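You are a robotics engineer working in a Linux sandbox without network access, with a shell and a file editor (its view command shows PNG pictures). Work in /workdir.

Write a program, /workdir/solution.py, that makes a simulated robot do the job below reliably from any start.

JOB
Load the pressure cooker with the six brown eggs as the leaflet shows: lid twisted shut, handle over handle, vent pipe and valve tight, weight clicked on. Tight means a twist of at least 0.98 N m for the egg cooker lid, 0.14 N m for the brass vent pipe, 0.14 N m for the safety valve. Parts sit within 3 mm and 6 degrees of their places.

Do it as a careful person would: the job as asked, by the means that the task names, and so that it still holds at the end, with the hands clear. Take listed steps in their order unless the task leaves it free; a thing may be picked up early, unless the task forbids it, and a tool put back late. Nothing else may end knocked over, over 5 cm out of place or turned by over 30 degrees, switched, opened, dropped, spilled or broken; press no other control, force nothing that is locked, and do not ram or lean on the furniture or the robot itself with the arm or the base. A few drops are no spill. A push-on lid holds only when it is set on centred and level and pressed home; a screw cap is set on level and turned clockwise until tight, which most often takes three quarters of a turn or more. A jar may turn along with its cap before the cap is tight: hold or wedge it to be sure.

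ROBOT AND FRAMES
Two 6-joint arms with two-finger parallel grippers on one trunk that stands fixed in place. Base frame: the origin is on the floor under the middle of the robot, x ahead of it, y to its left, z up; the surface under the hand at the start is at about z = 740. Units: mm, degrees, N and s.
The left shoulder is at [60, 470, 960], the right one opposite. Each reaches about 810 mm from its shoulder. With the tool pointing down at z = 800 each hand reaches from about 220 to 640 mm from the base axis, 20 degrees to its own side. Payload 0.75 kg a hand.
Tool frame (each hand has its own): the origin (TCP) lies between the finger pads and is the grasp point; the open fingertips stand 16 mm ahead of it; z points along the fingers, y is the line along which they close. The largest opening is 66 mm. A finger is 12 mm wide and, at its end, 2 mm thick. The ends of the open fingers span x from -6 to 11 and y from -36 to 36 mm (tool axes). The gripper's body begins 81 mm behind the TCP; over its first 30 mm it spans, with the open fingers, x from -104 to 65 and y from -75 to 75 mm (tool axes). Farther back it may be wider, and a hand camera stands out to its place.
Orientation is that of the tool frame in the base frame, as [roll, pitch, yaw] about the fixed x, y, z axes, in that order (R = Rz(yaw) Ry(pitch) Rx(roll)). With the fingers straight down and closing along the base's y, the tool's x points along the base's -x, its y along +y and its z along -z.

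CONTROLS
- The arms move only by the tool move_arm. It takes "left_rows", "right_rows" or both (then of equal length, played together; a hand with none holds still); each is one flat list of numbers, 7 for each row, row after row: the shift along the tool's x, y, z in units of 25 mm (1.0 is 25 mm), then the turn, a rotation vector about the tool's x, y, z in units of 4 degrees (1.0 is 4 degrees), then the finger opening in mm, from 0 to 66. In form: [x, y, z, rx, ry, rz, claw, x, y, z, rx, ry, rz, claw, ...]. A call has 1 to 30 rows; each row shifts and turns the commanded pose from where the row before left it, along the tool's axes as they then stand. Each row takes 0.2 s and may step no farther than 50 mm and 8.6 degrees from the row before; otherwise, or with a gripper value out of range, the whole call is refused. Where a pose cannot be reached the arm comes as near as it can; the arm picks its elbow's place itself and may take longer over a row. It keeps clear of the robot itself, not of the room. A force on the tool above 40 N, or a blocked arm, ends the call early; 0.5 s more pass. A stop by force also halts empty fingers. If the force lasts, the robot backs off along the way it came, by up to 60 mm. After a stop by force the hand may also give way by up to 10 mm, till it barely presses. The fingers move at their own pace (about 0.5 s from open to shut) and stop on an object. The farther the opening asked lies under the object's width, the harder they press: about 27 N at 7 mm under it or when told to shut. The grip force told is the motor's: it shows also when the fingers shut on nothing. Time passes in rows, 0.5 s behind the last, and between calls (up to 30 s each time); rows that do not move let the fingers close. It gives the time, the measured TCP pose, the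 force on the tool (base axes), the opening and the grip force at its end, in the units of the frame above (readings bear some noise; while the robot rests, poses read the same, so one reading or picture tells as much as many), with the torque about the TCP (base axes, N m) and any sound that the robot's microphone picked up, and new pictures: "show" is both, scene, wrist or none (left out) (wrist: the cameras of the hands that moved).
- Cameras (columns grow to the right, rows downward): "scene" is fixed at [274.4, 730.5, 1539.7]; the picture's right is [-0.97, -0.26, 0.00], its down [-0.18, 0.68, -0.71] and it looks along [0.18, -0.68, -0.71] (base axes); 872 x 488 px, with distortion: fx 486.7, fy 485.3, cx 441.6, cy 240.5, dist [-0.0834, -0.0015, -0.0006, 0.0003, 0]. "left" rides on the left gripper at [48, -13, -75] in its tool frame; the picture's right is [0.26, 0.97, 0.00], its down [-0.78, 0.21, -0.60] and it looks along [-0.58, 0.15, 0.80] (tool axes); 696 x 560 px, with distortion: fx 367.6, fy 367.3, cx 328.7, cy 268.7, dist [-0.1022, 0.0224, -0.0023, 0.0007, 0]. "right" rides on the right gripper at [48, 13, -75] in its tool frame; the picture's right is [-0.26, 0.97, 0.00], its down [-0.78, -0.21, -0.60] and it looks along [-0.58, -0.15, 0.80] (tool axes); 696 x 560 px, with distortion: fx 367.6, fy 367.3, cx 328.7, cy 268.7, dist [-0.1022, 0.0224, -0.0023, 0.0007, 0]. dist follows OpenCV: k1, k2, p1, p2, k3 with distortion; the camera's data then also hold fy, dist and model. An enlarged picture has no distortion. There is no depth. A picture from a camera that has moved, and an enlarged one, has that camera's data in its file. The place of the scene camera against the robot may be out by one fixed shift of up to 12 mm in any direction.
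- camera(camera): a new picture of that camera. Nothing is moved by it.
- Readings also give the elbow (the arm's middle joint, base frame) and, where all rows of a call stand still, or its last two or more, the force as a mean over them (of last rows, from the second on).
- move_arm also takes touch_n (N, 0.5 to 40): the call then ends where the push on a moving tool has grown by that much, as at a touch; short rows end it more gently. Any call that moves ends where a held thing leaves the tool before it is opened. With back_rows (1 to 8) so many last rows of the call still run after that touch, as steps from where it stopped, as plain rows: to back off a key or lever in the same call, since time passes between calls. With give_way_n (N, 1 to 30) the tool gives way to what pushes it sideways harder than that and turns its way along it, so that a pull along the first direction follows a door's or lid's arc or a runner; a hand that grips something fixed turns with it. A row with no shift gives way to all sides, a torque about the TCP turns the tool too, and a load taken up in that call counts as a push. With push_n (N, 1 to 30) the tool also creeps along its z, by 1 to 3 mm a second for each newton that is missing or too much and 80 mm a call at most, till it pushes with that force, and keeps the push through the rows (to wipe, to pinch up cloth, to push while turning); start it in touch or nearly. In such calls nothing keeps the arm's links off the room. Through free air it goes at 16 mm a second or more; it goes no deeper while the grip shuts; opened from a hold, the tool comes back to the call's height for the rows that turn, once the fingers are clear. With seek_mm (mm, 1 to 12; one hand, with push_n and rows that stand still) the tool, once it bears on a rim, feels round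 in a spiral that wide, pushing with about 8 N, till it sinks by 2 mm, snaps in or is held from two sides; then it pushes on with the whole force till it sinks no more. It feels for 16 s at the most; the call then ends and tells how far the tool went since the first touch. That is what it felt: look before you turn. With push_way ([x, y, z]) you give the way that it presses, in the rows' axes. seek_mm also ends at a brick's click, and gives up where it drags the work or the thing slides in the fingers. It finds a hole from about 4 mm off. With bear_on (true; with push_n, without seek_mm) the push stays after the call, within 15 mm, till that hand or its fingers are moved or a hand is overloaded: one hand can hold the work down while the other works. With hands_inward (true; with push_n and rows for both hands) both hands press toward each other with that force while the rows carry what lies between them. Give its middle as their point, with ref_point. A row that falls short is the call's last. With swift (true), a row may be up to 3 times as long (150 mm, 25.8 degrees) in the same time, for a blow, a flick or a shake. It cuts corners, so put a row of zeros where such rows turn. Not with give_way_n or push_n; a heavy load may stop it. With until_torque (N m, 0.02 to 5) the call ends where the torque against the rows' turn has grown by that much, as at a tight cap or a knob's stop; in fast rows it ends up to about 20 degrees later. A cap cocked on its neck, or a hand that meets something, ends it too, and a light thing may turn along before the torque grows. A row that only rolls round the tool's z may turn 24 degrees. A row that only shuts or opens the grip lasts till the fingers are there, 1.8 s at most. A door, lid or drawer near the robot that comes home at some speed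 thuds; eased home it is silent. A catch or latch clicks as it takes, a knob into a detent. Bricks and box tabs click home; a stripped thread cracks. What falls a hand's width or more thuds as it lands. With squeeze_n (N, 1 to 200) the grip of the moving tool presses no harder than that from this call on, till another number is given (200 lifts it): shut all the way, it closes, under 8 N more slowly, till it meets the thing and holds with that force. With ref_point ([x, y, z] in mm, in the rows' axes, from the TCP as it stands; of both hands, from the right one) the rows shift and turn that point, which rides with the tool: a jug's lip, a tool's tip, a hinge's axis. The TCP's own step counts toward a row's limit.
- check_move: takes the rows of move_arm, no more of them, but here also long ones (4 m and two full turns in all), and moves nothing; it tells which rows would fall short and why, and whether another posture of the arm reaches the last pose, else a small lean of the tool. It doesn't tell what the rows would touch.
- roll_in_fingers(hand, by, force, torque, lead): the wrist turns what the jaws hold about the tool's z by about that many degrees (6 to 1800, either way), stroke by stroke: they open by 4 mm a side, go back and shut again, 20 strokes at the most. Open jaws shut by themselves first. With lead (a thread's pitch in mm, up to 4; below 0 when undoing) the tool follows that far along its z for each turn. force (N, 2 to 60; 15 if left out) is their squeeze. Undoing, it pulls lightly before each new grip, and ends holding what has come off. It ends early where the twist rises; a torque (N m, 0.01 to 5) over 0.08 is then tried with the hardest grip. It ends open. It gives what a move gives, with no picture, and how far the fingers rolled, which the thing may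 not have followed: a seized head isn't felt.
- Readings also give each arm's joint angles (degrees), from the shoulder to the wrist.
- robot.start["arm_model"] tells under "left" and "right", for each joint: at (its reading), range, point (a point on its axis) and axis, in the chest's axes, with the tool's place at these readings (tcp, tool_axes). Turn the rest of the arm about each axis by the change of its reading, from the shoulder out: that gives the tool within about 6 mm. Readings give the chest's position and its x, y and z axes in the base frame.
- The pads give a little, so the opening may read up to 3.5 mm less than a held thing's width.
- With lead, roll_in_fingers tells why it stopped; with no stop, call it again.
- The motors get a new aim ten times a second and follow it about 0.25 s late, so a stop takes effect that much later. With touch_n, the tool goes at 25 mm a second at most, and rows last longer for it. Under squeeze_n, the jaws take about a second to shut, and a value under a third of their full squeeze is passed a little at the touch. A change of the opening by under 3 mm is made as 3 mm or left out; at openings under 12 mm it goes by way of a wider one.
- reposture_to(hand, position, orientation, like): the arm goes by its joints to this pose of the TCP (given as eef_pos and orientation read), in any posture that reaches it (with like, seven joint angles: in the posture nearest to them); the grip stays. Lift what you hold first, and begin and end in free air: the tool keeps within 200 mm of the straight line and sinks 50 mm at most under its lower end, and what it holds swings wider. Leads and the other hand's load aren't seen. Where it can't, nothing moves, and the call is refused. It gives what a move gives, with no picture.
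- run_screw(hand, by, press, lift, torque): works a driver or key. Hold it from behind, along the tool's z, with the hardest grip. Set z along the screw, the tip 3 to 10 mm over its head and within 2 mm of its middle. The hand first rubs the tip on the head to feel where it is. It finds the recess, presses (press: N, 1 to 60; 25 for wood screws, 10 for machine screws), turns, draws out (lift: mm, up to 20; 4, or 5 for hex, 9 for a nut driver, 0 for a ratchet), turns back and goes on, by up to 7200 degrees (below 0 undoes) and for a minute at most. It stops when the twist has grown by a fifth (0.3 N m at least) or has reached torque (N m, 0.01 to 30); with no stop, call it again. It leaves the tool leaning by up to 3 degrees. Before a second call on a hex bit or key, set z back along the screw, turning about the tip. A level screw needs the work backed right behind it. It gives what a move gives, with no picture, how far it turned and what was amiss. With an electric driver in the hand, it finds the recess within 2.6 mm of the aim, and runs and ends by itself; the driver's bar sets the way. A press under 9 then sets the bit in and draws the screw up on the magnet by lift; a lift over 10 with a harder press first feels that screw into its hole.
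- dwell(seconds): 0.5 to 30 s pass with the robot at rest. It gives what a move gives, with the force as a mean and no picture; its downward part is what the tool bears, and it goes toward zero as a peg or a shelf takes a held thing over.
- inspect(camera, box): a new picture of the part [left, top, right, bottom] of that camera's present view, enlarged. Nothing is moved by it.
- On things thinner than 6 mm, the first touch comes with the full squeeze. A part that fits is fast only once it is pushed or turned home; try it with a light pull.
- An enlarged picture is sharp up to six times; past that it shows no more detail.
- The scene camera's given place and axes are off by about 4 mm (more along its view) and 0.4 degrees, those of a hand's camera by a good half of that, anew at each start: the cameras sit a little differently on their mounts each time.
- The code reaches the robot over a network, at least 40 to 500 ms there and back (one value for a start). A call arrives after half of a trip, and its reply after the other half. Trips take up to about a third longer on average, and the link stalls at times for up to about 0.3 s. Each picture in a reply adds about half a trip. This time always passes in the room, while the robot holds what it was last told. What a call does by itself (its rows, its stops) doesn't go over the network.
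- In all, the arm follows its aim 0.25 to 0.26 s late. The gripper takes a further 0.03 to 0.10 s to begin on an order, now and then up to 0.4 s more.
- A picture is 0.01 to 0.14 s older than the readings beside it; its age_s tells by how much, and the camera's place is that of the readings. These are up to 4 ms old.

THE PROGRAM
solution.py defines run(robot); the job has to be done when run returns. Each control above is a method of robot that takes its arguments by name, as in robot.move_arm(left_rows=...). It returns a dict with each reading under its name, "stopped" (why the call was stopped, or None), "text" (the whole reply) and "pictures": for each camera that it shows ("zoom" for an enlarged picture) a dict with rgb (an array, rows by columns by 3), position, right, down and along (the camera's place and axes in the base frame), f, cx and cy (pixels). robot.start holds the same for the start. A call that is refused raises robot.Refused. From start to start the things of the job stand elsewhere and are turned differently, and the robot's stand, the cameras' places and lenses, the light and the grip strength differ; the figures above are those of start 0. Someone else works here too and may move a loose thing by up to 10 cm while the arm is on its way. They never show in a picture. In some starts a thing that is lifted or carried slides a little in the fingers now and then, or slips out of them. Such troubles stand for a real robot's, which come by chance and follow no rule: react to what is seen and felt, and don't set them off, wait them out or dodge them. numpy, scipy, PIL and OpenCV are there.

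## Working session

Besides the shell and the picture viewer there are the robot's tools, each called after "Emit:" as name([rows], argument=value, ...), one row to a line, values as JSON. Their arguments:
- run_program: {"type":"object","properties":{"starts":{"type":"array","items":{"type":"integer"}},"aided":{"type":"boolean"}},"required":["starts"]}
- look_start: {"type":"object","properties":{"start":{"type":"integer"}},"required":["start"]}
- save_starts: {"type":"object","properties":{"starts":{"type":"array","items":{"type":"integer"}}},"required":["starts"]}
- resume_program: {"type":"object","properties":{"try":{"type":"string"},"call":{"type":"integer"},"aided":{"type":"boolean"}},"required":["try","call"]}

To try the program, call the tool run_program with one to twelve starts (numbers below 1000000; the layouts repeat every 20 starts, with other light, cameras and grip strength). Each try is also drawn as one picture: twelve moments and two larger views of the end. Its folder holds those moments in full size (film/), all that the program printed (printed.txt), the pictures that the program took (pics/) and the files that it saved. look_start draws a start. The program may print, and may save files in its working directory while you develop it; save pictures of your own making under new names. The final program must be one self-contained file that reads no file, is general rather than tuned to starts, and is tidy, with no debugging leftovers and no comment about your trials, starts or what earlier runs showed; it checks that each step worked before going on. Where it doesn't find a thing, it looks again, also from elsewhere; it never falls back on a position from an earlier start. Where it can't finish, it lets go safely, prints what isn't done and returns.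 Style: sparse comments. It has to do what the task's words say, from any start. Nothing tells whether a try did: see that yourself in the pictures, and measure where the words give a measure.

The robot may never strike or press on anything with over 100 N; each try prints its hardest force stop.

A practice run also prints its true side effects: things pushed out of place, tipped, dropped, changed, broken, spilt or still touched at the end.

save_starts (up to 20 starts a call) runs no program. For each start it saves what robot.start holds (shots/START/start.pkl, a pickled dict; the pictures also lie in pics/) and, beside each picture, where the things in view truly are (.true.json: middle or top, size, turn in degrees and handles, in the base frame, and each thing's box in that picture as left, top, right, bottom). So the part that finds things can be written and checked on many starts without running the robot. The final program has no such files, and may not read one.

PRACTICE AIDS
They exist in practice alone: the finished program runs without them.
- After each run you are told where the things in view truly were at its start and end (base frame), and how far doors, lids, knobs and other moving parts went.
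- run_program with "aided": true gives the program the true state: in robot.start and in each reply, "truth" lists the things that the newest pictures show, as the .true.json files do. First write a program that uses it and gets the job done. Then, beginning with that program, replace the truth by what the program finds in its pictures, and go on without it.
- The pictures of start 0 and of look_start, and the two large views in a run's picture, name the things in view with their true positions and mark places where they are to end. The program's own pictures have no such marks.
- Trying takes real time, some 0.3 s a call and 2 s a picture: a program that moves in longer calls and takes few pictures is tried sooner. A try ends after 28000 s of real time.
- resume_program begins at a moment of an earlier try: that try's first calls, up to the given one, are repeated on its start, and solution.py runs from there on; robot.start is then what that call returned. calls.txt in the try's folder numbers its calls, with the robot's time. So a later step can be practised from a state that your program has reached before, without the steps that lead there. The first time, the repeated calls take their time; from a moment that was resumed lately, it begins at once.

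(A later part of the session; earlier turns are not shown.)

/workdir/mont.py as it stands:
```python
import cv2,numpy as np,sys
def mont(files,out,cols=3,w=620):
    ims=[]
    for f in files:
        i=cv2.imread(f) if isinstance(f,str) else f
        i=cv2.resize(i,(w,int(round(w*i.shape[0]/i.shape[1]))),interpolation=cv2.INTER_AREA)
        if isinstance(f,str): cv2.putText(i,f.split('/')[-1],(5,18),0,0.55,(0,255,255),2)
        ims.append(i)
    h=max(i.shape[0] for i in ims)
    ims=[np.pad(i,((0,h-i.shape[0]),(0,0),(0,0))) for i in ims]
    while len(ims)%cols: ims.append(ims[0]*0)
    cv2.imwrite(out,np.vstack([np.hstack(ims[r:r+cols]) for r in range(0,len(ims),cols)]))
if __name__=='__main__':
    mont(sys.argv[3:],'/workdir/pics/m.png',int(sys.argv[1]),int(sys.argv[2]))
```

View /workdir/pics/m.png

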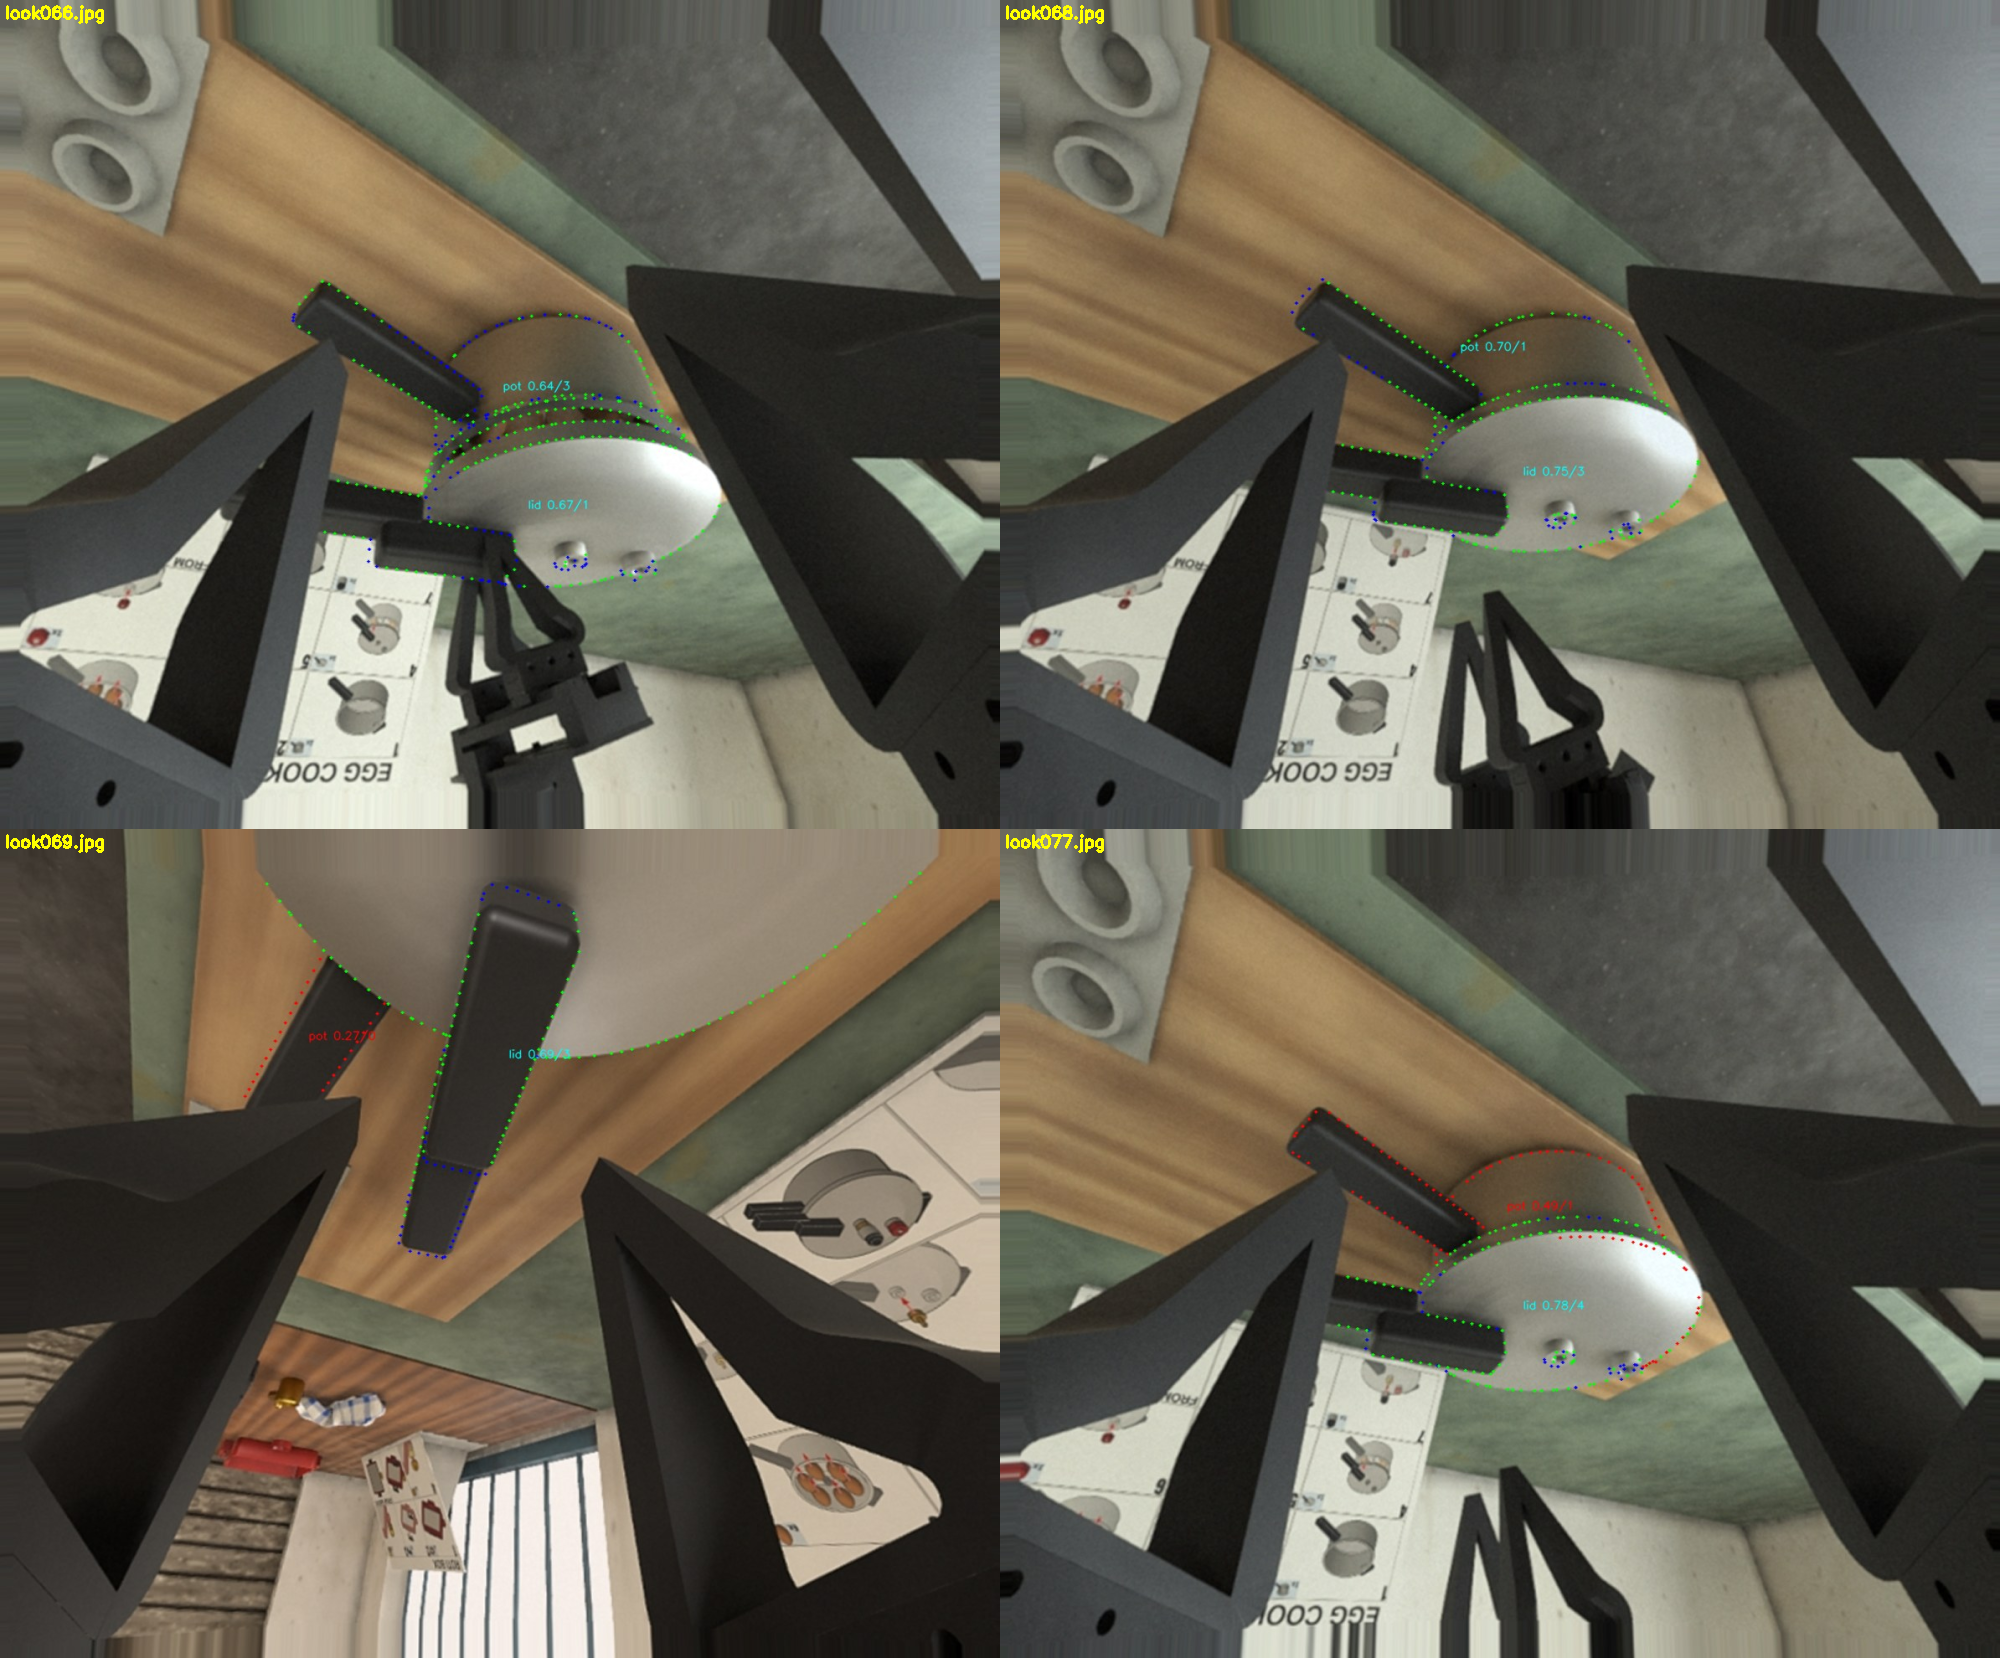

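```bash
cd /workdir; awk '/checkpoint 10/,/\[662\]/' runs/034_start29/log.txt | cut -c1-300 | head -190
```

```text
== checkpoint 10 call 548
   [549] l n1 at [456.4 197.6 932.5] lag [ 0.7 -0.5 -0.6  0.1  0.3 -0.1] F [ 0.9  0.3 -4.3] M [-0.09, -0.1, 0.01] gap 66.1
   [550] l n23 at [377.6 370.5 934.7] lag [-0.8  0.8 -3.2  0.5  0.7  0.2] F [ 5.7 -2.8 -1.8] M [-0.03, -0.06, -0.09] gap 66.1
   [551] l n3 at [375.7 371.6 868.9] lag [ 0.9  0.2 -0.4  0.2 -0.4 -0.3] F [-0.2 -0.5  3.2] M [0.02, 0.09, 0.03] gap 66.1
  look 101 [552] left at [375.7 371.6 868.9]
     safety valve 0.81/0/47 [375.8 306.8 763.9] 0.3; vent pipe 0.76/0/73 [375.8 371.5 764. ]
   [553] l n3 at [375.1 371.1 827.4] lag [ 1.3  0.8  1.   0.   0.  -0.2] F [1.9 1.1 2.8] M [0.04, 0.04, 0.0] gap 38.1
  look 102 [554] left at [375.1 371.1 827.4]
     safety valve 0.81/0/47 [375.7 306.7 763.9] 0.3; vent pipe 0.74/0/70 [375.7 371.5 764. ]
   [555] l n2 at [375.3 370.9 819. ] lag [ 1.   1.   1.3 -0.   0.   0.7] F [-1.1 -0.6  1.9] M [-0.02, -0.08, 0.06] gap 38.1 supp -1.1
   [556] l n2 at [375.4 370.8 813.1] lag [ 0.9  1.  -0.1 -0.  -0.2  0.3] F [0.  0.4 2.8] M [0.06, 0.05, -0.08] gap 38.1 supp -0.2
   [557] l n2 at [376.6 370.6 806. ] lag [-0.3  1.3 -0.4 -0.  -0.2  0.2] F [-0.8  1.1  4.1] M [0.02, 0.1, -0.05] gap 38.1 supp 1.1
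   [558] l n2 at [377.7 370.5 799.1] lag [-1.3  1.4 -0.9 -0.  -0.   0.2] F [ 0.8 -1.1  3.8] M [0.01, 0.12, -0.02] gap 38.1 supp 0.6
   [559] l n3 at [377.  370.7 791.2] lag [-0.7  1.2 -0.4 -0.1 -0.   0.2] F [ 0.8 -0.7  3.2] M [0.0, 0.12, -0.06] gap 38.1 supp 0.0
   [560] l n2 at [376.8 371.7 784. ] lag [-0.5  0.1 -0.5  0.2 -0.1 -0.3] F [ 1.2 -0.9  3.3] M [0.06, 0.1, 0.01] gap 38.1 supp 0.1
   [561] l fingers 0 {'squeeze_n': 200} gap 22.8 force 31.9 at [376.9 371.8 783.6]
   [562] l fingers 0 {} gap 22.8 force 32.2 at [376.9 371.8 783.6]
   NOTE gripped: vent pipe est [375.7 371.5 764. ] yaw 4.5 tilt 0.0 [-0.  0.] | true [380. 369. 764.] yaw 0 tilt 0 z [756.0, 798.0] 
   [564] l n5 at [378.3 371.5 824.7] lag [-1.4  0.2 -1.1  0.2  0.2  0. ] F [-0.3  0.3 -5.4] M [-0.09, -0.05, -0.01] gap 22.8
  look 103 [565] left at [378.3 371.5 824.7]
     vent pipe 0.77/0/69 [ 1.   0.  20.1]; safety valve 0.78/0/40 [375.7 306.7 763.9] 0.3; stand 0.71/0/77 [375.6 371.6 764. ]
   NOTE lifted: vent pipe est [377.7 370.8 804.7] yaw 4.3 tilt 0.4 [-0.4  0.2] | true [382. 369. 805.] yaw 0 tilt 0 z [797.0, 839.0] 
   [567] move_arm {} | stopped in row 10 (left hand): the held thing left the tool; the commanded pose is now the measured one | heard: thud / stopped in row 10 (left hand): the held thing left the tool; the commanded pose is now the measured one
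   [567] l n10 at [379.  377.  938.6] lag [-1.4  0.2 -1.1  0.2  0.2  0. ] F [ 1.8 -0.1  0.3] M [-0.05, -0.02, -0.08] gap 0.0
Again: the vent pipe slipped out
   [569] r fingers 66 {} gap 66.1 force 0.0 at [ 254.8 -396.1 1060.1]
   [570] r n8 at [ 256.2 -395.1 1119.5] lag [-1.4 -1.   0.6  0.  -0.1  0.2] F [-3.4 -2.5 -5. ] M [0.07, -0.07, 0.1] gap 66.1
   [571] r n2 at [ 259.8 -399.6 1063.5] lag [ 0.2 -0.4 -3.5 -0.1  0.2  0.2] F [1.6 2.5 3.3] M [0.05, 0.03, -0.07] gap 66.1
   [572] l fingers 36 {} gap 36.0 force 0.1 at [378.7 376.5 938.6]
   [573] l n8 at [379.2 380.5 997.7] lag [-0.6 -3.9  0.8 -1.   0.5 -0.8] F [ 0.3 -1.3 -4.2] M [-0.03, -0.08, 0.0] gap 36.0
   [574] l n6 at [ 262.6  402.5 1061.5] lag [-2.7 -2.7 -1.7  0.   0.5 -0.8] F [ 4.2 -0.4  2.7] M [0.04, -0.11, 0.1] gap 66.1
   [575] l n3 at [ 329.6  388.9 1008.5] lag [ 0.7  1.7  1.5 -0.2 -0.5 -0. ] F [-3.9  1.  -1.9] M [0.01, 0.11, 0.1] gap 66.1
  look 104 [576] left at [ 329.6  388.9 1008.5]
   [577] inspect {'camera': 'left', 'box': [113, 0, 460, 279]} | None | 1.86 times; it has an f, cx and cy of its own
     weight 0.82/0/49 [375.9 241.4 752. ]; safety valve 0.80/0/70 [375.7 306.7 763.9] 0.3; stand 0.86/1/90 [375.5 371.6 764. ]
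  look 105 [577] zoom {'camera': 'left', 'box': [113, 0, 460, 279]}
     S:vent pipe 0.76/0/74 [332.4 362.5 769.1] t37.3 axis [-0.42, -0.44, -0.8] merits [0.77, 0.67, 0.66, 0.6, 0.55]
   NOTE found: vent pipe est [332.4 362.5 769.1] yaw 49.6 tilt 37.3 [-24.  -25.1] | true [332. 355. 740.] yaw 0 tilt 142 z [732.0, 784.0] 
stand up 142.68293422329023 False 50.0 2.682934223290273
   [579] l n15 at [277.6 302.2 934.8] lag [ 0.9  3.9 -4.8  0.8  1.   1.5] F [ 0.  -1.   3.5] M [0.07, 0.1, 0.03] gap 66.1
   [580] l n4 at [279.5 307.4 829.4] lag [-1.1 -1.3 -0.5  0.1  0.3  0.1] F [-1.7  3.1  2.7] M [0.13, 0.03, 0.06] gap 66.1
  look 106 [581] left at [279.5 307.4 829.4]
     safety valve 0.77/2/77 [375.5 306.6 763.8] 0.4; stand 0.91/1/89 [375.  371.6 763.9]; vent pipe 0.78/1/76 [332.  362.3 768.9] t37.3
   [582] l n3 at [297.4 328.5 803. ] lag [ 1.7 -0.7 -0.1  0.2 -0.4 -0.2] F [ 0.8 -2.3  3.3] M [0.12, 0.02, 0.04] gap 38.1
  look 107 [583] left at [297.4 328.5 803. ]
     safety valve 0.81/1/77 [375.3 306.6 763.8] 0.4; stand 0.85/1/61 [374.9 371.7 763.9]; vent pipe 0.75/1/77 [331.8 362.2 769. ] t37.2
   [584] l n9 at [322.9 349.4 796.8] lag [-0.2  3.3 -0.8  0.  -0.2  0.1] F [ 0.9 -3.   2.5] M [0.15, 0.03, 0.05] gap 38.1 supp -0.7
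   [585] l n3 at [322.9 352.1 788.9] lag [-0.1  0.6 -0.2 -0.  -0.2  0.2] F [-0.2 -0.8  2.3] M [0.14, -0.02, 0.03] gap 38.1 supp -0.9
   [586] l n2 at [324.8 351.3 781.3] lag [-2.   1.5  0.1  0.2  0.1 -0.1] F [-2.5  2.7  4.3] M [0.11, 0.03, 0.05] gap 38.1 supp 1.1
   [587] l n2 at [323.9 351.3 774.3] lag [-1.   1.5 -0.2  0.6  0.1  0.2] F [ 0.8 -1.   2.5] M [0.14, 0.0, 0.06] gap 38.1 supp -0.7
   [588] l fingers 0 {'squeeze_n': 200} gap 22.0 force 31.7 at [323.5 351.2 773.9]
   [589] l fingers 0 {} gap 22.0 force 32.2 at [323.4 351.3 773.9]
   NOTE gripped: vent pipe est [331.8 362.2 769. ] yaw 45.5 tilt 37.2 [-24. -25.] | true [333. 354. 741.] yaw 0 tilt 142 z [733.0, 784.0] 
   [591] l n6 at [323.7 348.2 826.4] lag [-0.2  3.1 -2.6  0.6  0.2  0.5] F [ 2.2 -3.5 -6.3] M [-0.16, 0.01, -0.11] gap 22.0
  look 108 [592] left at [323.7 348.2 826.4]
     vent pipe 0.84/2/68 [-4.7 -0.1 13.7] t87.5; safety valve 0.74/0/25 [375.3 306.6 763.8] 0.4; stand 0.89/0/90 [374.8 371.7 763.9]
   NOTE lifted: vent pipe est [333.1 357.7 821.2] yaw 44.5 tilt 37.9 [-24.9 -24.9] | true [333. 351. 793.] yaw 0 tilt 142 z [785.0, 836.0] 
   [594] l n13 at [325.1 346.5 946.2] lag [-1.5  1.6  0.2  0.1  0.1 -0.2] F [-0.5 -0.2 -4.6] M [-0.13, -0.07, -0.08] gap 22.0
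   [595] l n12 at [498.1 295.3 934.5] lag [ 2.8  0.1 12.1 -0.5 -2.3 -0.7] F [-9.   2.  -2.4] M [0.09, 0.0, 0.04] gap 22.0
   [596] l n8 at [497.9 295.6 807.1] lag [ 3.  -0.  -0.3  0.  -0.7 -0.2] F [ 1.3 -0.1  2.3] M [0.12, 0.03, 0.01] gap 22.0
   [597] l n2 at [500.7 295.4 802.7] lag [0.2 0.3 0.6 0.1 0.1 0.5] F [ 1.4 -1.8  2. ] M [0.02, 0.1, 0.1] gap 22.0 supp -0.4
   [598] l n1 at [499.5 296.1 797.5] lag [ 1.4 -0.4  2.  -0.1 -0.3  0.3] F [-4.2  1.2  2. ] M [0.04, 0.07, -0.08] gap 22.0 supp -0.4
   [599] l n1 at [500.9 295.6 796.2] lag [ 0.   0.1 -0.6  0.1  0.   0.2] F [-2.4  1.3  1.7] M [0.05, 0.08, -0.08] gap 22.0 supp -0.7
   [600] l n2 at [501.1 295.5 791.6] lag [-0.2  0.2  0.2  0.1  0.  -0. ] F [-0.3  0.1  2.1] M [0.02, 0.09, -0.06] gap 22.0 supp -0.3
   [601] l n1 at [500.3 295.8 787.7] lag [ 0.6 -0.   0.2  0.   0.2 -0.1] F [1.2 0.4 3.6] M [0.02, 0.1, -0.09] gap 22.0 supp 1.2
   [602] l n1 at [501.  295.8 784.5] lag [-0.1 -0.  -0.5 -0.   0.2  0.2] F [-8.1  2.6  0.9] M [0.0, -0.09, 0.07] gap 22.0 supp -1.5
   [603] l n2 at [501.3 295.7 780.5] lag [-0.4  0.  -0.3 -0.   0.2  0.2] F [-5.9  2.5  1.7] M [0.05, 0.12, -0.02] gap 22.0 supp -0.6
   [604] l n2 at [501.3 295.6 777.8] lag [-0.4  0.1 -1.4 -0.1  0.1 -0. ] F [-7.   2.4  2.2] M [0.08, 0.11, -0.07] gap 22.0 supp -0.1
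   [605] l n2 at [502.  295.5 776.6] lag [-1.2  0.2 -4.1  0.2  0.2  0. ] F [-6.7  2.2  8.4] M [0.01, 0.06, 0.09] gap 22.0 supp 6.1
   [607] l fingers 38.0 {} gap 38.1 force 0.1 at [502.1 295.2 776.7]
   [608] l n8 at [500.5 295.4 827.9] lag [ 1.7 -0.2  8.9 -0.4 -0.9 -0.1] F [ 0.1 -0.2 -4.5] M [0.04, -0.05, -0.04] gap 38.1
   [609] l n6 at [501.5 295.5 930.7] lag [-1.  -0.1 -0.2 -0.3 -0.2 -0.1] F [ 1.  -0.9 -3.6] M [-0.11, -0.05, -0.06] gap 66.1
   [610] l n14 at [ 458.7  320.1 1009.2] lag [-1.2 -3.3  0.6  0.1  0.5 -0.1] F [ 8.7 -2.3  2.4] M [-0.06, -0.04, 0.11] gap 66.1
  look 109 [611] left at [ 458.7  320.1 1009.2]
   [612] inspect {'camera': 'left', 'box': [142, 5, 459, 260]} | None | 2.05 times; it has an f, cx and cy of its own
     NO lid 0.49/1/49 [433.9  78.4 842.1] 259.1
  look 110 [612] zoom {'camera': 'left', 'box': [142, 5, 459, 260]}
     S:vent pipe 0.78/0/81 [504.6 298.9 766.4] t88.1 axis [-0.5, -0.86, -0.03] merits [0.83, 0.55, 0.54, 0.47, 0.45]
   NOTE found: vent pipe est [504.6 298.9 766.4] yaw 337.5 tilt 88.1 [-28.9 -49.4] | true [503. 284. 757.] yaw 0 tilt 90 z [749.0, 778.0] 
stand up 91.9145217753767 True 50.0 41.91452177537671
   [614] l n17 at [464.1 225.2 934.3] lag [-0.4  3.6 -4.2  0.3  0.5  0.8] F [ 0.1 -1.3  2.5] M [0.06, 0.12, 0.1] gap 66.1
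   [615] move_arm {} | stopped in row 4 (left hand): the force on the tool passed its limit at 40 N (the readings are from after the stop); the commanded pose is now the measured one | stops so far: 1, the hardest at 40 N / stopped in row 4 (left hand): the force on the tool passed its limit at 40 N
   [615] l n4 at [468.5 223.5 872.6] lag [-0.4  3.6 -4.2  0.3  0.5  0.8] F [-2.1  1.5  2.6] M [-0.52, 0.07, -0.23] gap 66.1
Again: the left arm was stopped on its way
   [616] move_arm {} | None | stops so far: 1, the hardest at 40 N
   [617] move_arm {} | None | stops so far: 1, the hardest at 40 N
   [617] r fingers 66 {} gap 66.1 force 0.0 at [ 258.9 -401.2 1061. ]
   [618] move_arm {} | None | stops so far: 1, the hardest at 40 N
   [618] r n8 at [ 260.3 -400.4 1121.1] lag [-1.4 -0.8 -0.1  0.  -0.1 -0.1] F [-4.2 -1.7 -4.7] M [0.04, -0.06, 0.04] gap 66.1
   [619] move_arm {} | None | stops so far: 1, the hardest at 40 N
   [619] r n2 at [ 259.3 -398.  1064. ] lag [ 0.6 -2.1 -4.  -0.   0.3 -0.2] F [5.5 2.2 2.9] M [0.0, 0.05, 0.07] gap 66.1
   [620] move_arm {} | None | stops so far: 1, the hardest at 40 N
   [620] l fingers 66 {} gap 66.1 force 0.1 at [468.3 223.5 872.6]
   [621] move_arm {} | None | stops so far: 1, the hardest at 40 N
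   [621] l n8 at [469.7 227.1 934.2] lag [-1.3 -3.6 -1.7  0.5  1.  -0.1] F [-1.   0.2 -4.7] M [-0.06, -0.08, -0.1] gap 66.1
   [622] move_arm {} | None | stops so far: 1, the hardest at 40 N
   [622] l n3 at [469.9 228.  980.5] lag [-0.3 -0.9 -0.5 -0.3 -0.1 -0.4] F [ 0.  -0.1 -3.7] M [-0.22, 0.01, 0.0] gap 66.1
   [623] move_arm {} | None | stops so far: 1, the hardest at 40 N
   [623] l n14 at [ 257.8  404.1 1059.5] lag [ 2.1 -4.2  0.5 -0.   0.3 -1.4] F [ 3.5 -3.4  2.8] M [0.02, -0.11, 0.12] gap 66.1
stand up 91.9145217753767 True 50.0 41.91452177537671
   [624] move_arm {} | None | stops so far: 1, the hardest at 40 N
   [624] l n14 at [462.9 225.4 925. ] lag [ 0.7  3.4  5.3 -0.6 -0.5  0.5] F [-6.6  6.3  1.2] M [0.09, 0.13, 0.06] gap 66.1
   [625] move_arm {} | None | stops so far: 1, the hardest at 40 N
   [625] l n3 at [466.8 224.5 866.7] lag [ -3.3   4.3 -35.3   0.5   1.9   0.6] F [-13.1  12.1  33.3] M [-2.32, 1.28, -1.45] gap 66.1
  look 111 [626] left at [466.8 224.5 866.7]
   [627] inspect {'camera': 'left', 'box': [23, 0, 412, 312]} | None | 1.63 times; it has an f, cx and cy of its own
     stand 0.87/0/86 [374.8 371.7 763.9]
  look 112 [627] zoom {'camera': 'left', 'box': [23, 0, 412, 312]}
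   [628] inspect {'camera': 'left', 'box': [144, 0, 525, 306]} | None | 1.70 times; it has an f, cx and cy of its own
     S:NO vent pipe 0.44/0/65 [621.2 346.5 759.5] t32.6 axis [-0.54, 0.01, -0.84] merits [0.42, 0.36, 0.36, 0.34, 0.24]
  look 113 [628] zoom {'camera': 'left', 'box': [144, 0, 525, 306]}
   [629] inspect {'camera': 'left', 'box': [197, 0, 674, 384]} | None | 1.32 times; it has an f, cx and cy of its own
     S:NO vent pipe 0.29/0/71 [548.7 365.3 760.4] t46.4 axis [-0.72, 0.01, -0.69] merits [0.29, 0.21, 0.21, 0.21, 0.2]
  look 114 [629] zoom {'camera': 'left', 'box': [197, 0, 674, 384]}
     S:NO vent pipe 0.27/0/68 [460.6 353.8 758.9] t74.9 axis [0.96, 0.03, 0.26] merits [0.29, 0.12, 0.12, 0.1, 0.08]
   [630] move_arm {} | None | stops so far: 1, the hardest at 40 N
   [630] l n4 at [468.9 219.7 917.3] lag [-2.   4.9 13.7  1.5  0.1 -0. ] F [-0.3 -0.4 -3.9] M [-0.1, -0.13, -0.06] gap 66.1
   [631] move_arm {} | None | stops so far: 1, the hardest at 40 N
   [631] l n17 at [ 457.   318.4 1005.2] lag [ 0.9 -1.6  4.8 -0.6 -0.7 -1.1] F [ 8.4 -4.1  2.6] M [0.05, 0.06, 0.11] gap 66.1
  look 115 [632] left at [ 457.   318.4 1005.2]
     lid 0.67/5/45 [441.   73.9 842.1] 258.3; vent pipe 0.61/0/82 [504.6 298.8 766.6] t88.0
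   [633] move_arm {} | None | stops so far: 1, the hardest at 40 N
   [633] l n17 at [461.3 228.4 910.8] lag [ 2.6  0.  19.9 -1.6 -2.3  0.5] F [-0.2 -1.6  2.1] M [0.07, 0.12, 0.02] gap 66.1
   [634] move_arm {} | None | stops so far: 1, the hardest at 40 N
   [634] l n3 at [469.8 224.9 866.3] lag [ -6.1   3.9 -34.7   1.2   2.6   0.6] F [-13.5  10.4  33.9] M [-2.42, 1.38, -1.34] gap 66.1
  look 116 [635] left at [469.8 224.9 866.3]
   [636] inspect {'camera': 'left', 'box': [33, 0, 695, 532]} | None | 0.93 times; it has an f, cx and cy of its own
     safety valve 0.64/0/36 [375.3 306.6 763.8] 0.3; stand 0.89/0/86 [374.9 371.8 763.8]
  look 117 [636] zoom {'camera': 'left', 'box': [33, 0, 695, 532]}
   [637] inspect {'camera': 'left', 'box': [33, 0, 695, 532]} | None | 0.93 times; it has an f, cx and cy of its own
     S:NO vent pipe 0.38/0/79 [464.1 201.  838.1] t25.4 axis [-0.0, 0.43, 0.9] merits [0.38, 0.29, 0.22, 0.2, 0.19]
  look 118 [637] zoom {'camera': 'left', 'box': [33, 0, 695, 532]}
     S:NO vent pipe 0.23/0/24 [384.1 308.1 753. ] t14.3 axis [-0.08, 0.23, 0.97] merits [0.09, 0.0, 0.0, 0.0, 0.0]
   [638] move_arm {} | None | stops so far: 1, the hardest at 40 N
   [638] l n4 at [470.2 222.7 921. ] lag [-0.3  2.4 10.6  0.8 -0.6  0.3] F [ 0.7  0.2 -4.3] M [-0.07, -0.14, -0.05] gap 66.1
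   [639] move_arm {} | None | stops so far: 1, the hardest at 40 N
   [639] l n17 at [ 457.6  317.2 1009.8] lag [ 0.4 -0.6  0.1 -0.3 -0.2 -1.1] F [ 8.8 -4.1  1.7] M [0.11, 0.06, 0.08] gap 66.1
  look 119 [640] left at [ 457.6  317.2 1009.8]
     lid 0.66/3/44 [446.1  69.5 842.1] 257.1; vent pipe 0.59/0/80 [504.8 298.7 766.8] t88.0
   [641] move_arm {} | None | stops so far: 1, the hardest at 40 N
   [641] l n17 at [462.7 227.9 909.9] lag [ 1.5  0.5 20.8 -1.5 -2.2  0.5] F [ 1.2 -0.3  2.5] M [0.03, 0.1, 0.04] gap 66.1
   [642] move_arm {} | None | stops so far: 1, the hardest at 40 N
   [642] l n3 at [470.8 223.7 866.1] lag [ -6.8   5.  -34.4   1.2   2.9   0.3] F [-5.7  2.9 36.7] M [-2.97, 1.68, -1.33] gap 66.1
  look 120 [643] left at [470.8 223.7 866.1]
     safety valve 0.68/0/50 [375.3 306.6 763.8] 0.4; stand 0.89/0/86 [374.9 371.8 763.8]; vent pipe 0.72/2/23 [505.  298.5 763.5] t88.2
   [644] move_arm {} | stopped in row 3 (left hand): the force on the tool passed its limit at 54 N (the readings are from after the stop); the commanded pose is now the measured one | stops so far: 2, the hardest at 54 N / stopped in row 3 (left hand): the force on the tool passed its limit at 54 N
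   [644] l n5 at [471.1 223.2 867.6] lag [ -6.8   5.  -34.4   1.2   2.9   0.3] F [-3.1  3.9  2.3] M [-0.42, 0.14, -0.2] gap 38.1
Again: the left arm was stopped on its way
   [645] move_arm {} | None | stops so far: 2, the hardest at 54 N
   [646] move_arm {} | None | stops so far: 2, the hardest at 54 N
   [646] r fingers 66 {} gap 66.1 force 0.0 at [ 257.5 -397.9 1061. ]
   [647] move_arm {} | None | stops so far: 2, the hardest at 54 N
   [647] r n8 at [ 259.9 -396.8 1120.5] lag [-2.3 -1.1  0.5 -0.1  0.  -0.2] F [-4.7 -1.4 -5.8] M [0.05, -0.06, -0.03] gap 66.1
   [648] move_arm {} | None | stops so far: 2, the hardest at 54 N
   [648] r n2 at [ 259.8 -398.5 1061.6] lag [ 0.2 -1.6 -1.5  0.1  0.   0. ] F [4.5 2.2 3.7] M [0.03, 0.01, -0.09] gap 66.1
   [649] move_arm {} | None | stops so far: 2, the hardest at 54 N
   [649] l fingers 54.1 {} gap 53.9 force 0.1 at [471.2 223.1 867.6]
   [650] move_arm {} | None | stops so far: 2, the hardest at 54 N
   [650] l n8 at [470.3 223.8 916.5] lag [ 1.  -0.5 11.1  1.  -0.3 -0. ] F [-0.5  0.2 -4.6] M [-0.09, -0.15, -0.04] gap 53.9
   [651] move_arm {} | None | stops so far: 2, the hardest at 54 N
   [651] l n5 at [471.9 222.9 982.2] lag [-1.6  0.9 -2.3 -0.1  0.3  0.1] F [ 0.8 -0.4 -3.8] M [-0.07, -0.15, 0.0] gap 66.1
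   [652] move_arm {} | None | stops so far: 2, the hardest at 54 N
   [652] l n14 at [ 256.8  396.1 1065.3] lag [ 3.3  4.2 -5.7 -0.2  0.9 -1.8] F [ 3.2 -1.6  2.7] M [0.05, -0.06, 0.1] gap 66.1
stand up 91.8441205833417 True 50.0 41.84412058334171
   [653] move_arm {} | None | stops so far: 2, the hardest at 54 N
   [653] l n14 at [468.  245.5 915. ] lag [ -4.3 -17.3  15.7  -2.3  -3.8  -0.1] F [-6.6  5.9  1.8] M [0.04, 0.14, 0.08] gap 66.1
   [654] move_arm {} | stopped in row 3 (left hand): the force on the tool passed its limit at 40 N (the readings are from after the stop); the commanded pose is now the measured one | stops so far: 3, the hardest at 54 N / stopped in row 3 (left hand): the force on the tool passed its limit at 40 N
   [654] l n3 at [468.5 236.7 862.2] lag [ -4.3 -17.3  15.7  -2.3  -3.8  -0.1] F [-3.6  2.6  4.6] M [-0.72, 0.23, -0.34] gap 66.1
Again: the left arm was stopped on its way
   [655] move_arm {} | None | stops so far: 3, the hardest at 54 N
   [656] move_arm {} | None | stops so far: 3, the hardest at 54 N
   [656] r fingers 66 {} gap 66.1 force 0.1 at [ 259.4 -398.7 1060.5]
   [657] move_arm {} | None | stops so far: 3, the hardest at 54 N
   [657] r n8 at [ 260.5 -398.3 1120.6] lag [-1.1 -0.5 -0.2  0.   0.  -0.1] F [-3.6 -1.4 -5.4] M [0.05, -0.05, 0.0] gap 66.1
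   [658] move_arm {} | None | stops so far: 3, the hardest at 54 N
   [658] r n2 at [ 257.1 -399.7 1062.1] lag [ 2.8 -0.3 -2.1  0.1  0.1  0.1] F [3.9 3.1 2.8] M [-0.04, 0.02, -0.03] gap 66.1
   [659] move_arm {} | None | stops so far: 3, the hardest at 54 N
   [659] l fingers 66 {} gap 66.1 force 0.0 at [468.4 236.6 862.2]
   [660] move_arm {} | None | stops so far: 3, the hardest at 54 N
   [660] l n8 at [468.3 235.9 901.6] lag [ 0.3  0.9 20.8  0.6 -1.1  0.8] F [ 0.3  0.1 -4.3] M [-0.05, -0.11, -0.08] gap 66.1
   [661] move_arm {} | None | stops so far: 3, the hardest at 54 N
   [661] l n5 at [468.5 236.  980.8] lag [-0.2 -0.1 -0.9 -0.3 -0.1 -0.1] F [ 0.   0.4 -4.3] M [-0.11, -0.07, -0.05] gap 66.1
   [662] move_arm {} | None | stops so far: 3, the hardest at 54 N
```

```bash
cd /workdir; awk '/checkpoint 01/,/checkpoint 02/' runs/034_start30/log.txt | grep -v "^   \[.*\] [lr] n[0-9]" | cut -c1-260; grep -n -B3 -A3 "left the tool" runs/030_start26/log.txt | cut -c1-220 | head -30
```

```text
== checkpoint 01 call 19
  look 9 [21] right at [ 412.3 -134.7  909.9]
     pot 0.74/0/340 [548.3 -18.3 751.9] 220.3; rack 0.92/0/100 [ 574.3 -272.7  752. ] 30.2; egg 0.84/1/90
  look 10 [23] right at [ 411.9 -132.5  872.8]
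     pot 0.75/5/315 [548.  -18.5 751.9] 220.3; rack 0.69/1/68 [ 574.2 -272.7  752. ] 30.2; egg 0.76/1/45
   [30] r fingers 0 {'squeeze_n': 200} gap 29.9 force 33.6 at [ 412.1 -132.2  828.8]
   [31] r fingers 0 {} gap 29.9 force 33.0 at [ 412.1 -132.1  828.8]
   [36] r fingers 56 {} gap 55.8 force 0.0 at [ 319.7 -243.4  827.2]
  look 11 [39] right at [ 324.9 -239.4 1017.9]
     pot 0.84/0/239 [ 443.1 -115.3  752. ] 226.0; rack 0.91/0/91 [ 574.1 -272.9  752. ] 30.2; egg 0.92/0/90; egg 0.86/0/90; egg 0.94/0/90; egg 0.94/0/90; egg 0.84/0/43; egg 0.69/0/90
   NOTE slid: pot est [ 442.6 -115.3  752. ] yaw 226.1 tilt 0.2 [-0.2  0. ] | true [ 438.7 -116.1  752. ] yaw 226 tilt 0 z [752.0, 852.0] 
  look 12 [42] right at [ 578.  -271.4  921.8]
     fingers 0.92/1/90; pot 0.62/1/58 [ 442.7 -115.2  752. ] 226.1; rack 0.97/1/208 [ 574.3 -272.9  751.9] 30.2
  look 13 [44] right at [ 577.5 -272.2  882.5]
     rack 0.97/0/214 [ 574.3 -272.8  751.9] 30.2
   [51] r fingers 0 {'squeeze_n': 200} gap 20.9 force 32.8 at [ 577.4 -272.4  838. ]
   [52] r fingers 0 {} gap 20.9 force 33.0 at [ 577.4 -272.4  838. ]
   NOTE gripped: rack est [ 574.3 -272.8  751.9] yaw 330.2 tilt 0.1 [-0.1  0. ] | true [ 570. -275.  752.] yaw 270 tilt 0 z [752.0, 842.0] 
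  look 14 [55] right at [ 576.8 -273.3  948.3]
     rack 0.87/0/190 [ 2.3 -0.  86.3] 50.5; pot 0.67/0/52 [ 442.9 -114.9  752. ] 226.1
   NOTE lifted: rack est [ 573.5 -274.7  862. ] yaw 329.9 tilt 0.6 [0.3 0.5] | true [ 569. -277.  861.] yaw 270 tilt 1 z [861.0, 954.0] 
  look 15 [58] left at [ 367.2  161.1 1018. ]
     rack 0.80/1/101 [ 2.3 -0.  86.1] 50.5; lid 0.76/0/119 [551.3 272.9 752. ] 215.4; pot 0.74/2/215 [ 442.3 -114.9  752. ] 226.1
  look 16 [60] right at [ 444.1 -113.6  977. ]
     rack 0.87/0/191 [ 2.3 -0.  86.3] 50.4; egg 0.85/0/41; egg 0.91/0/82; egg 0.77/0/42; egg 0.72/0/37
  look 17 [61] left at [ 367.5  160.4 1017.1]
     rack 0.83/1/160 [ 2.2 -0.  86.4] 50.5; lid 0.75/3/119 [551.7 273.  752. ] 215.4; pot 0.76/2/163 [ 442.5 -115.1  752. ] 226.0
  look 18 [72] right at [ 446.4 -115.6  899.1]
     rack 0.88/0/190 [ 2.3  0.  86.3] 50.5; pot 0.96/1/133 [ 442.6 -115.   752. ] 226.0; egg 0.86/0/44
  look 19 [82] right at [ 446.4 -113.8  841.6]
     rack 0.86/2/193 [ 2.6 -0.1 86.4] 50.5; pot 0.84/0/39 [ 442.5 -115.   752. ] 226.0
   NOTE set down: rack est [ 443.8 -113.9  755.5] yaw 315.9 tilt 0.1 [ 0.  -0.1] | true [ 439. -115.  756.] yaw 256 tilt 0 z [756.0, 846.0] 
   [84] r fingers 45 {} gap 45.0 force 0.1 at [ 445.9 -114.1  832.6]
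  look 20 [86] left at [ 367.7  160.  1017.3]
     lid 0.72/1/119 [550.  275.7 752. ] 215.7; pot 0.72/4/218 [ 441.8 -111.4  751.9] 230.0; rack 0.86/3/53 [ 441.7 -109.8  754.9] 17.6
  look 21 [88] right at [ 447.9 -111.8  924.7]
     pot 0.89/16/153 [ 441.7 -113.3  751.9] 229.9; rack 0.95/6/200 [ 442.3 -112.2  753.9] 16.3; egg 0.83/5/52; egg 0.69/0/29; egg 0.65/0/28
   NOTE left [-1.1 -0.   1.9] -3.5: rack est [ 442.5 -113.   753.9] yaw 316.3 tilt 0.1 [ 0.1 -0. ] | true [ 439. -115.  756.] yaw 256 tilt 0 z [756.0, 846.0] 
   NOTE left: pot est [ 441.8 -113.9  751.9] yaw 229.8 tilt 0.1 [-0.1  0.1] | true [ 438.7 -116.1  752. ] yaw 226 tilt 0 z [752.0, 852.0] 
Again: the rack is not centred in the pot
   [92] r fingers 61.0 {} gap 60.8 force 0.1 at [ 448.7 -109.5  927.7]
   [96] l fingers 66 {} gap 65.9 force 0.0 at [ 258.8  402.2 1058.8]
  look 22 [100] right at [ 445.1 -113.2  919.5]
     NO pot 0.41/1/185 [ 442.  -114.   751.9] 230.0; rack 0.95/2/215 [ 442.6 -113.   754.1] 16.2
  look 23 [102] right at [ 445.3 -110.2  884.6]
     NO pot 0.45/1/156 [ 442.  -113.9  751.9] 229.9; rack 0.95/1/210 [ 442.7 -112.9  754.2] 16.2
   [109] r fingers 0 {'squeeze_n': 200} gap 20.9 force 33.4 at [ 443.7 -110.9  838.6]
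   [110] r fingers 0 {} gap 20.9 force 32.9 at [ 443.7 -110.9  838.6]
   NOTE gripped: rack est [ 442.7 -112.9  754.2] yaw 316.2 tilt 0.1 [0.1 0. ] | true [ 439. -114.  756.] yaw 256 tilt 0 z [756.0, 846.0] 
  look 24 [113] right at [ 444.  -110.   948.6]
     rack 0.92/1/201 [ 1.4  0.1 83.9] 26.9
   NOTE lifted: rack est [ 441.9 -112.1  864.7] yaw 316.1 tilt 0.6 [0.4 0.5] | true [ 439. -114.  865.] yaw 256 tilt 1 z [865.0, 958.0] 
  look 25 [116] left at [ 367.1  164.8 1020.9]
     rack 0.82/3/157 [ 1.4  0.1 83.5] 26.9 t0.7; lid 0.70/1/121 [549.7 275.2 752. ] 215.7; pot 0.77/3/160 [ 441.9 -113.7  752. ] 230.0
  look 26 [118] right at [ 442.6 -111.4  970.4]
     rack 0.91/0/200 [ 1.4  0.1 83.7] 26.9
  look 27 [119] left at [ 366.3  165.1 1020. ]
     rack 0.81/3/157 [ 1.2  0.1 84.2] 26.7 t0.8; lid 0.69/4/119 [550.  275.4 752. ] 215.7; pot 0.75/4/168 [ 441.8 -113.7  751.9] 230.0
  look 28 [130] right at [ 443.1 -112.8  896.6]
     rack 0.94/0/203 [ 1.3  0.1 83.9] 26.8; pot 0.52/2/144 [ 442.  -113.7  752. ] 230.1
  look 29 [140] right at [ 444.6 -110.7  839.2]
     rack 0.86/2/201 [ 1.6  0.2 83.9] 26.9; pot 0.65/1/40 [ 441.9 -113.8  751.9] 230.1
   NOTE set down: rack est [ 443.5 -112.   755.6] yaw 320.1 tilt 0.1 [ 0. -0.] | true [ 440. -114.  756.] yaw 260 tilt 0 z [756.0, 846.0] 
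   [142] r fingers 45 {} gap 45.0 force 0.1 at [ 443.5 -111.9  829.9]
  look 30 [144] left at [ 366.3  164.7 1020.5]
     lid 0.72/2/116 [547.9 278.8 752. ] 216.0; NO pot 0.46/9/216 [ 441.9 -113.7  751.9] 230.1; rack 0.80/10/50 [ 443.  -109.3  752.2] 20.3
  look 31 [146] right at [ 444.1 -110.3  921.2]
     NO pot 0.42/5/172 [ 441.9 -114.   751.9] 230.1; rack 0.94/7/196 [ 443.1 -111.2  751.6] 20.1
   NOTE left [-2.8 -0.8 -0.4] 0.0: rack est [ 443.1 -111.2  751.6] yaw 320.1 tilt 0.1 [ 0.1 -0.1] | true [ 440. -114.  756.] yaw 260 tilt 0 z [756.0, 846.0] 
   NOTE left: pot est [ 441.9 -113.9  752. ] yaw 230.1 tilt 0.2 [-0.1  0.1] | true [ 438.7 -116.1  752. ] yaw 226 tilt 0 z [752.0, 852.0] 
Again: the rack is not centred in the pot
   [150] r fingers 61.0 {} gap 60.8 force 0.0 at [ 445.  -108.5  923.3]
   [154] l fingers 66 {} gap 65.9 force 0.2 at [ 258.8  402.3 1059.9]
  look 32 [158] right at [ 445.2 -109.7  917.3]
     lid 0.67/5/27 [548.3 278.4 751.9] 215.9; NO pot 0.39/1/186 [ 441.7 -113.5  752. ] 230.1; rack 0.94/7/220 [ 442.6 -110.5  752.5] 20.3
  look 33 [160] right at [ 444.6 -107.8  883.7]
     NO pot 0.45/3/153 [ 441.8 -113.4  752. ] 230.1; rack 0.95/4/213 [ 442.7 -110.3  752.8] 20.3
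   [167] r fingers 0 {'squeeze_n': 200} gap 20.9 force 33.5 at [ 443.6 -108.6  836.5]
   [168] r fingers 0 {} gap 20.9 force 32.8 at [ 443.6 -108.6  836.5]
   NOTE gripped: rack est [ 442.7 -110.3  752.8] yaw 320.3 tilt 0.2 [ 0.  -0.2] | true [ 438. -114.  756.] yaw 260 tilt 0 z [756.0, 846.0] 
  look 34 [171] right at [ 442.9 -108.7  946.5]
     rack 0.94/1/198 [ 2.   0.2 82.8] 23.2 t0.8
   NOTE lifted: rack est [ 440.  -111.2  863.8] yaw 320.5 tilt 0.5 [0.4 0.2] | true [ 437. -114.  866.] yaw 260 tilt 1 z [866.0, 959.0] 
  look 35 [174] left at [ 361.5  159.5 1020.2]
     rack 0.80/7/157 [ 2.1  0.2 82.2] 23.3 t1.2; lid 0.78/1/122 [549.8 275.2 751.9] 215.5; pot 0.76/4/167 [ 441.6 -113.5  752.1] 230.1
  look 36 [176] right at [ 444.8 -110.3  969.1]
     rack 0.90/1/200 [ 2.   0.2 82.4] 23.3 t0.9
  look 37 [177] left at [ 361.2  160.  1019.1]
     rack 0.81/5/161 [ 2.1  0.2 83.1] 23.3 t1.0; lid 0.72/3/120 [550.8 275.6 751.9] 215.6; pot 0.78/4/165 [ 441.6 -113.4  752. ] 230.1
  look 38 [188] right at [ 444.4 -112.2  895.6]
     rack 0.96/0/201 [ 2.   0.2 82.7] 23.3 t0.9; pot 0.60/1/142 [ 441.7 -113.4  752. ] 230.2
  look 39 [198] right at [ 445.  -110.3  838. ]
     rack 0.86/1/201 [ 2.2  0.3 82.8] 23.3; pot 0.72/1/41 [ 441.7 -113.5  752. ] 230.2
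   NOTE set down: rack est [ 443.  -112.1  755.5] yaw 320.1 tilt 0.1 [-0.1 -0.1] | true [ 439. -115.  756.] yaw 260 tilt 0 z [756.0, 846.0] 
   [200] r fingers 45 {} gap 45.0 force 0.0 at [ 444.2 -111.   829. ]
  look 40 [202] left at [ 361.4  159.8 1020. ]
     lid 0.69/3/119 [548.2 280.1 751.9] 216.2; NO pot 0.23/2/220 [ 441.7 -113.5  752. ] 230.2; rack 0.84/17/49 [ 442.1 -108.7  751.2] 20.1
  look 41 [204] right at [ 444.8 -110.5  920.6]
     NO pot 0.42/3/168 [ 441.7 -113.5  752. ] 230.1; rack 0.92/10/202 [ 442.2 -110.5  751. ] 20.2
   NOTE left [-2.8 -1.6 -1. ] -0.0: rack est [ 442.2 -110.5  751. ] yaw 320.2 tilt 0.2 [ 0.1 -0.1] | true [ 439. -115.  756.] yaw 260 tilt 0 z [756.0, 846.0] 
   NOTE left: pot est [ 441.7 -113.6  752. ] yaw 230.2 tilt 0.2 [-0.1  0.1] | true [ 438.7 -116.1  752. ] yaw 226 tilt 0 z [752.0, 852.0] 
Not right: the rack is not centred in the pot
== checkpoint 02 call 206
```

```bash
cd /workdir; python3 mont.py 2 1000 runs/034_start30/look017.jpg runs/034_start30/look020.jpg runs/034_start30/look021.jpg runs/034_start30/look030.jpg
```

```text
(no output)
```

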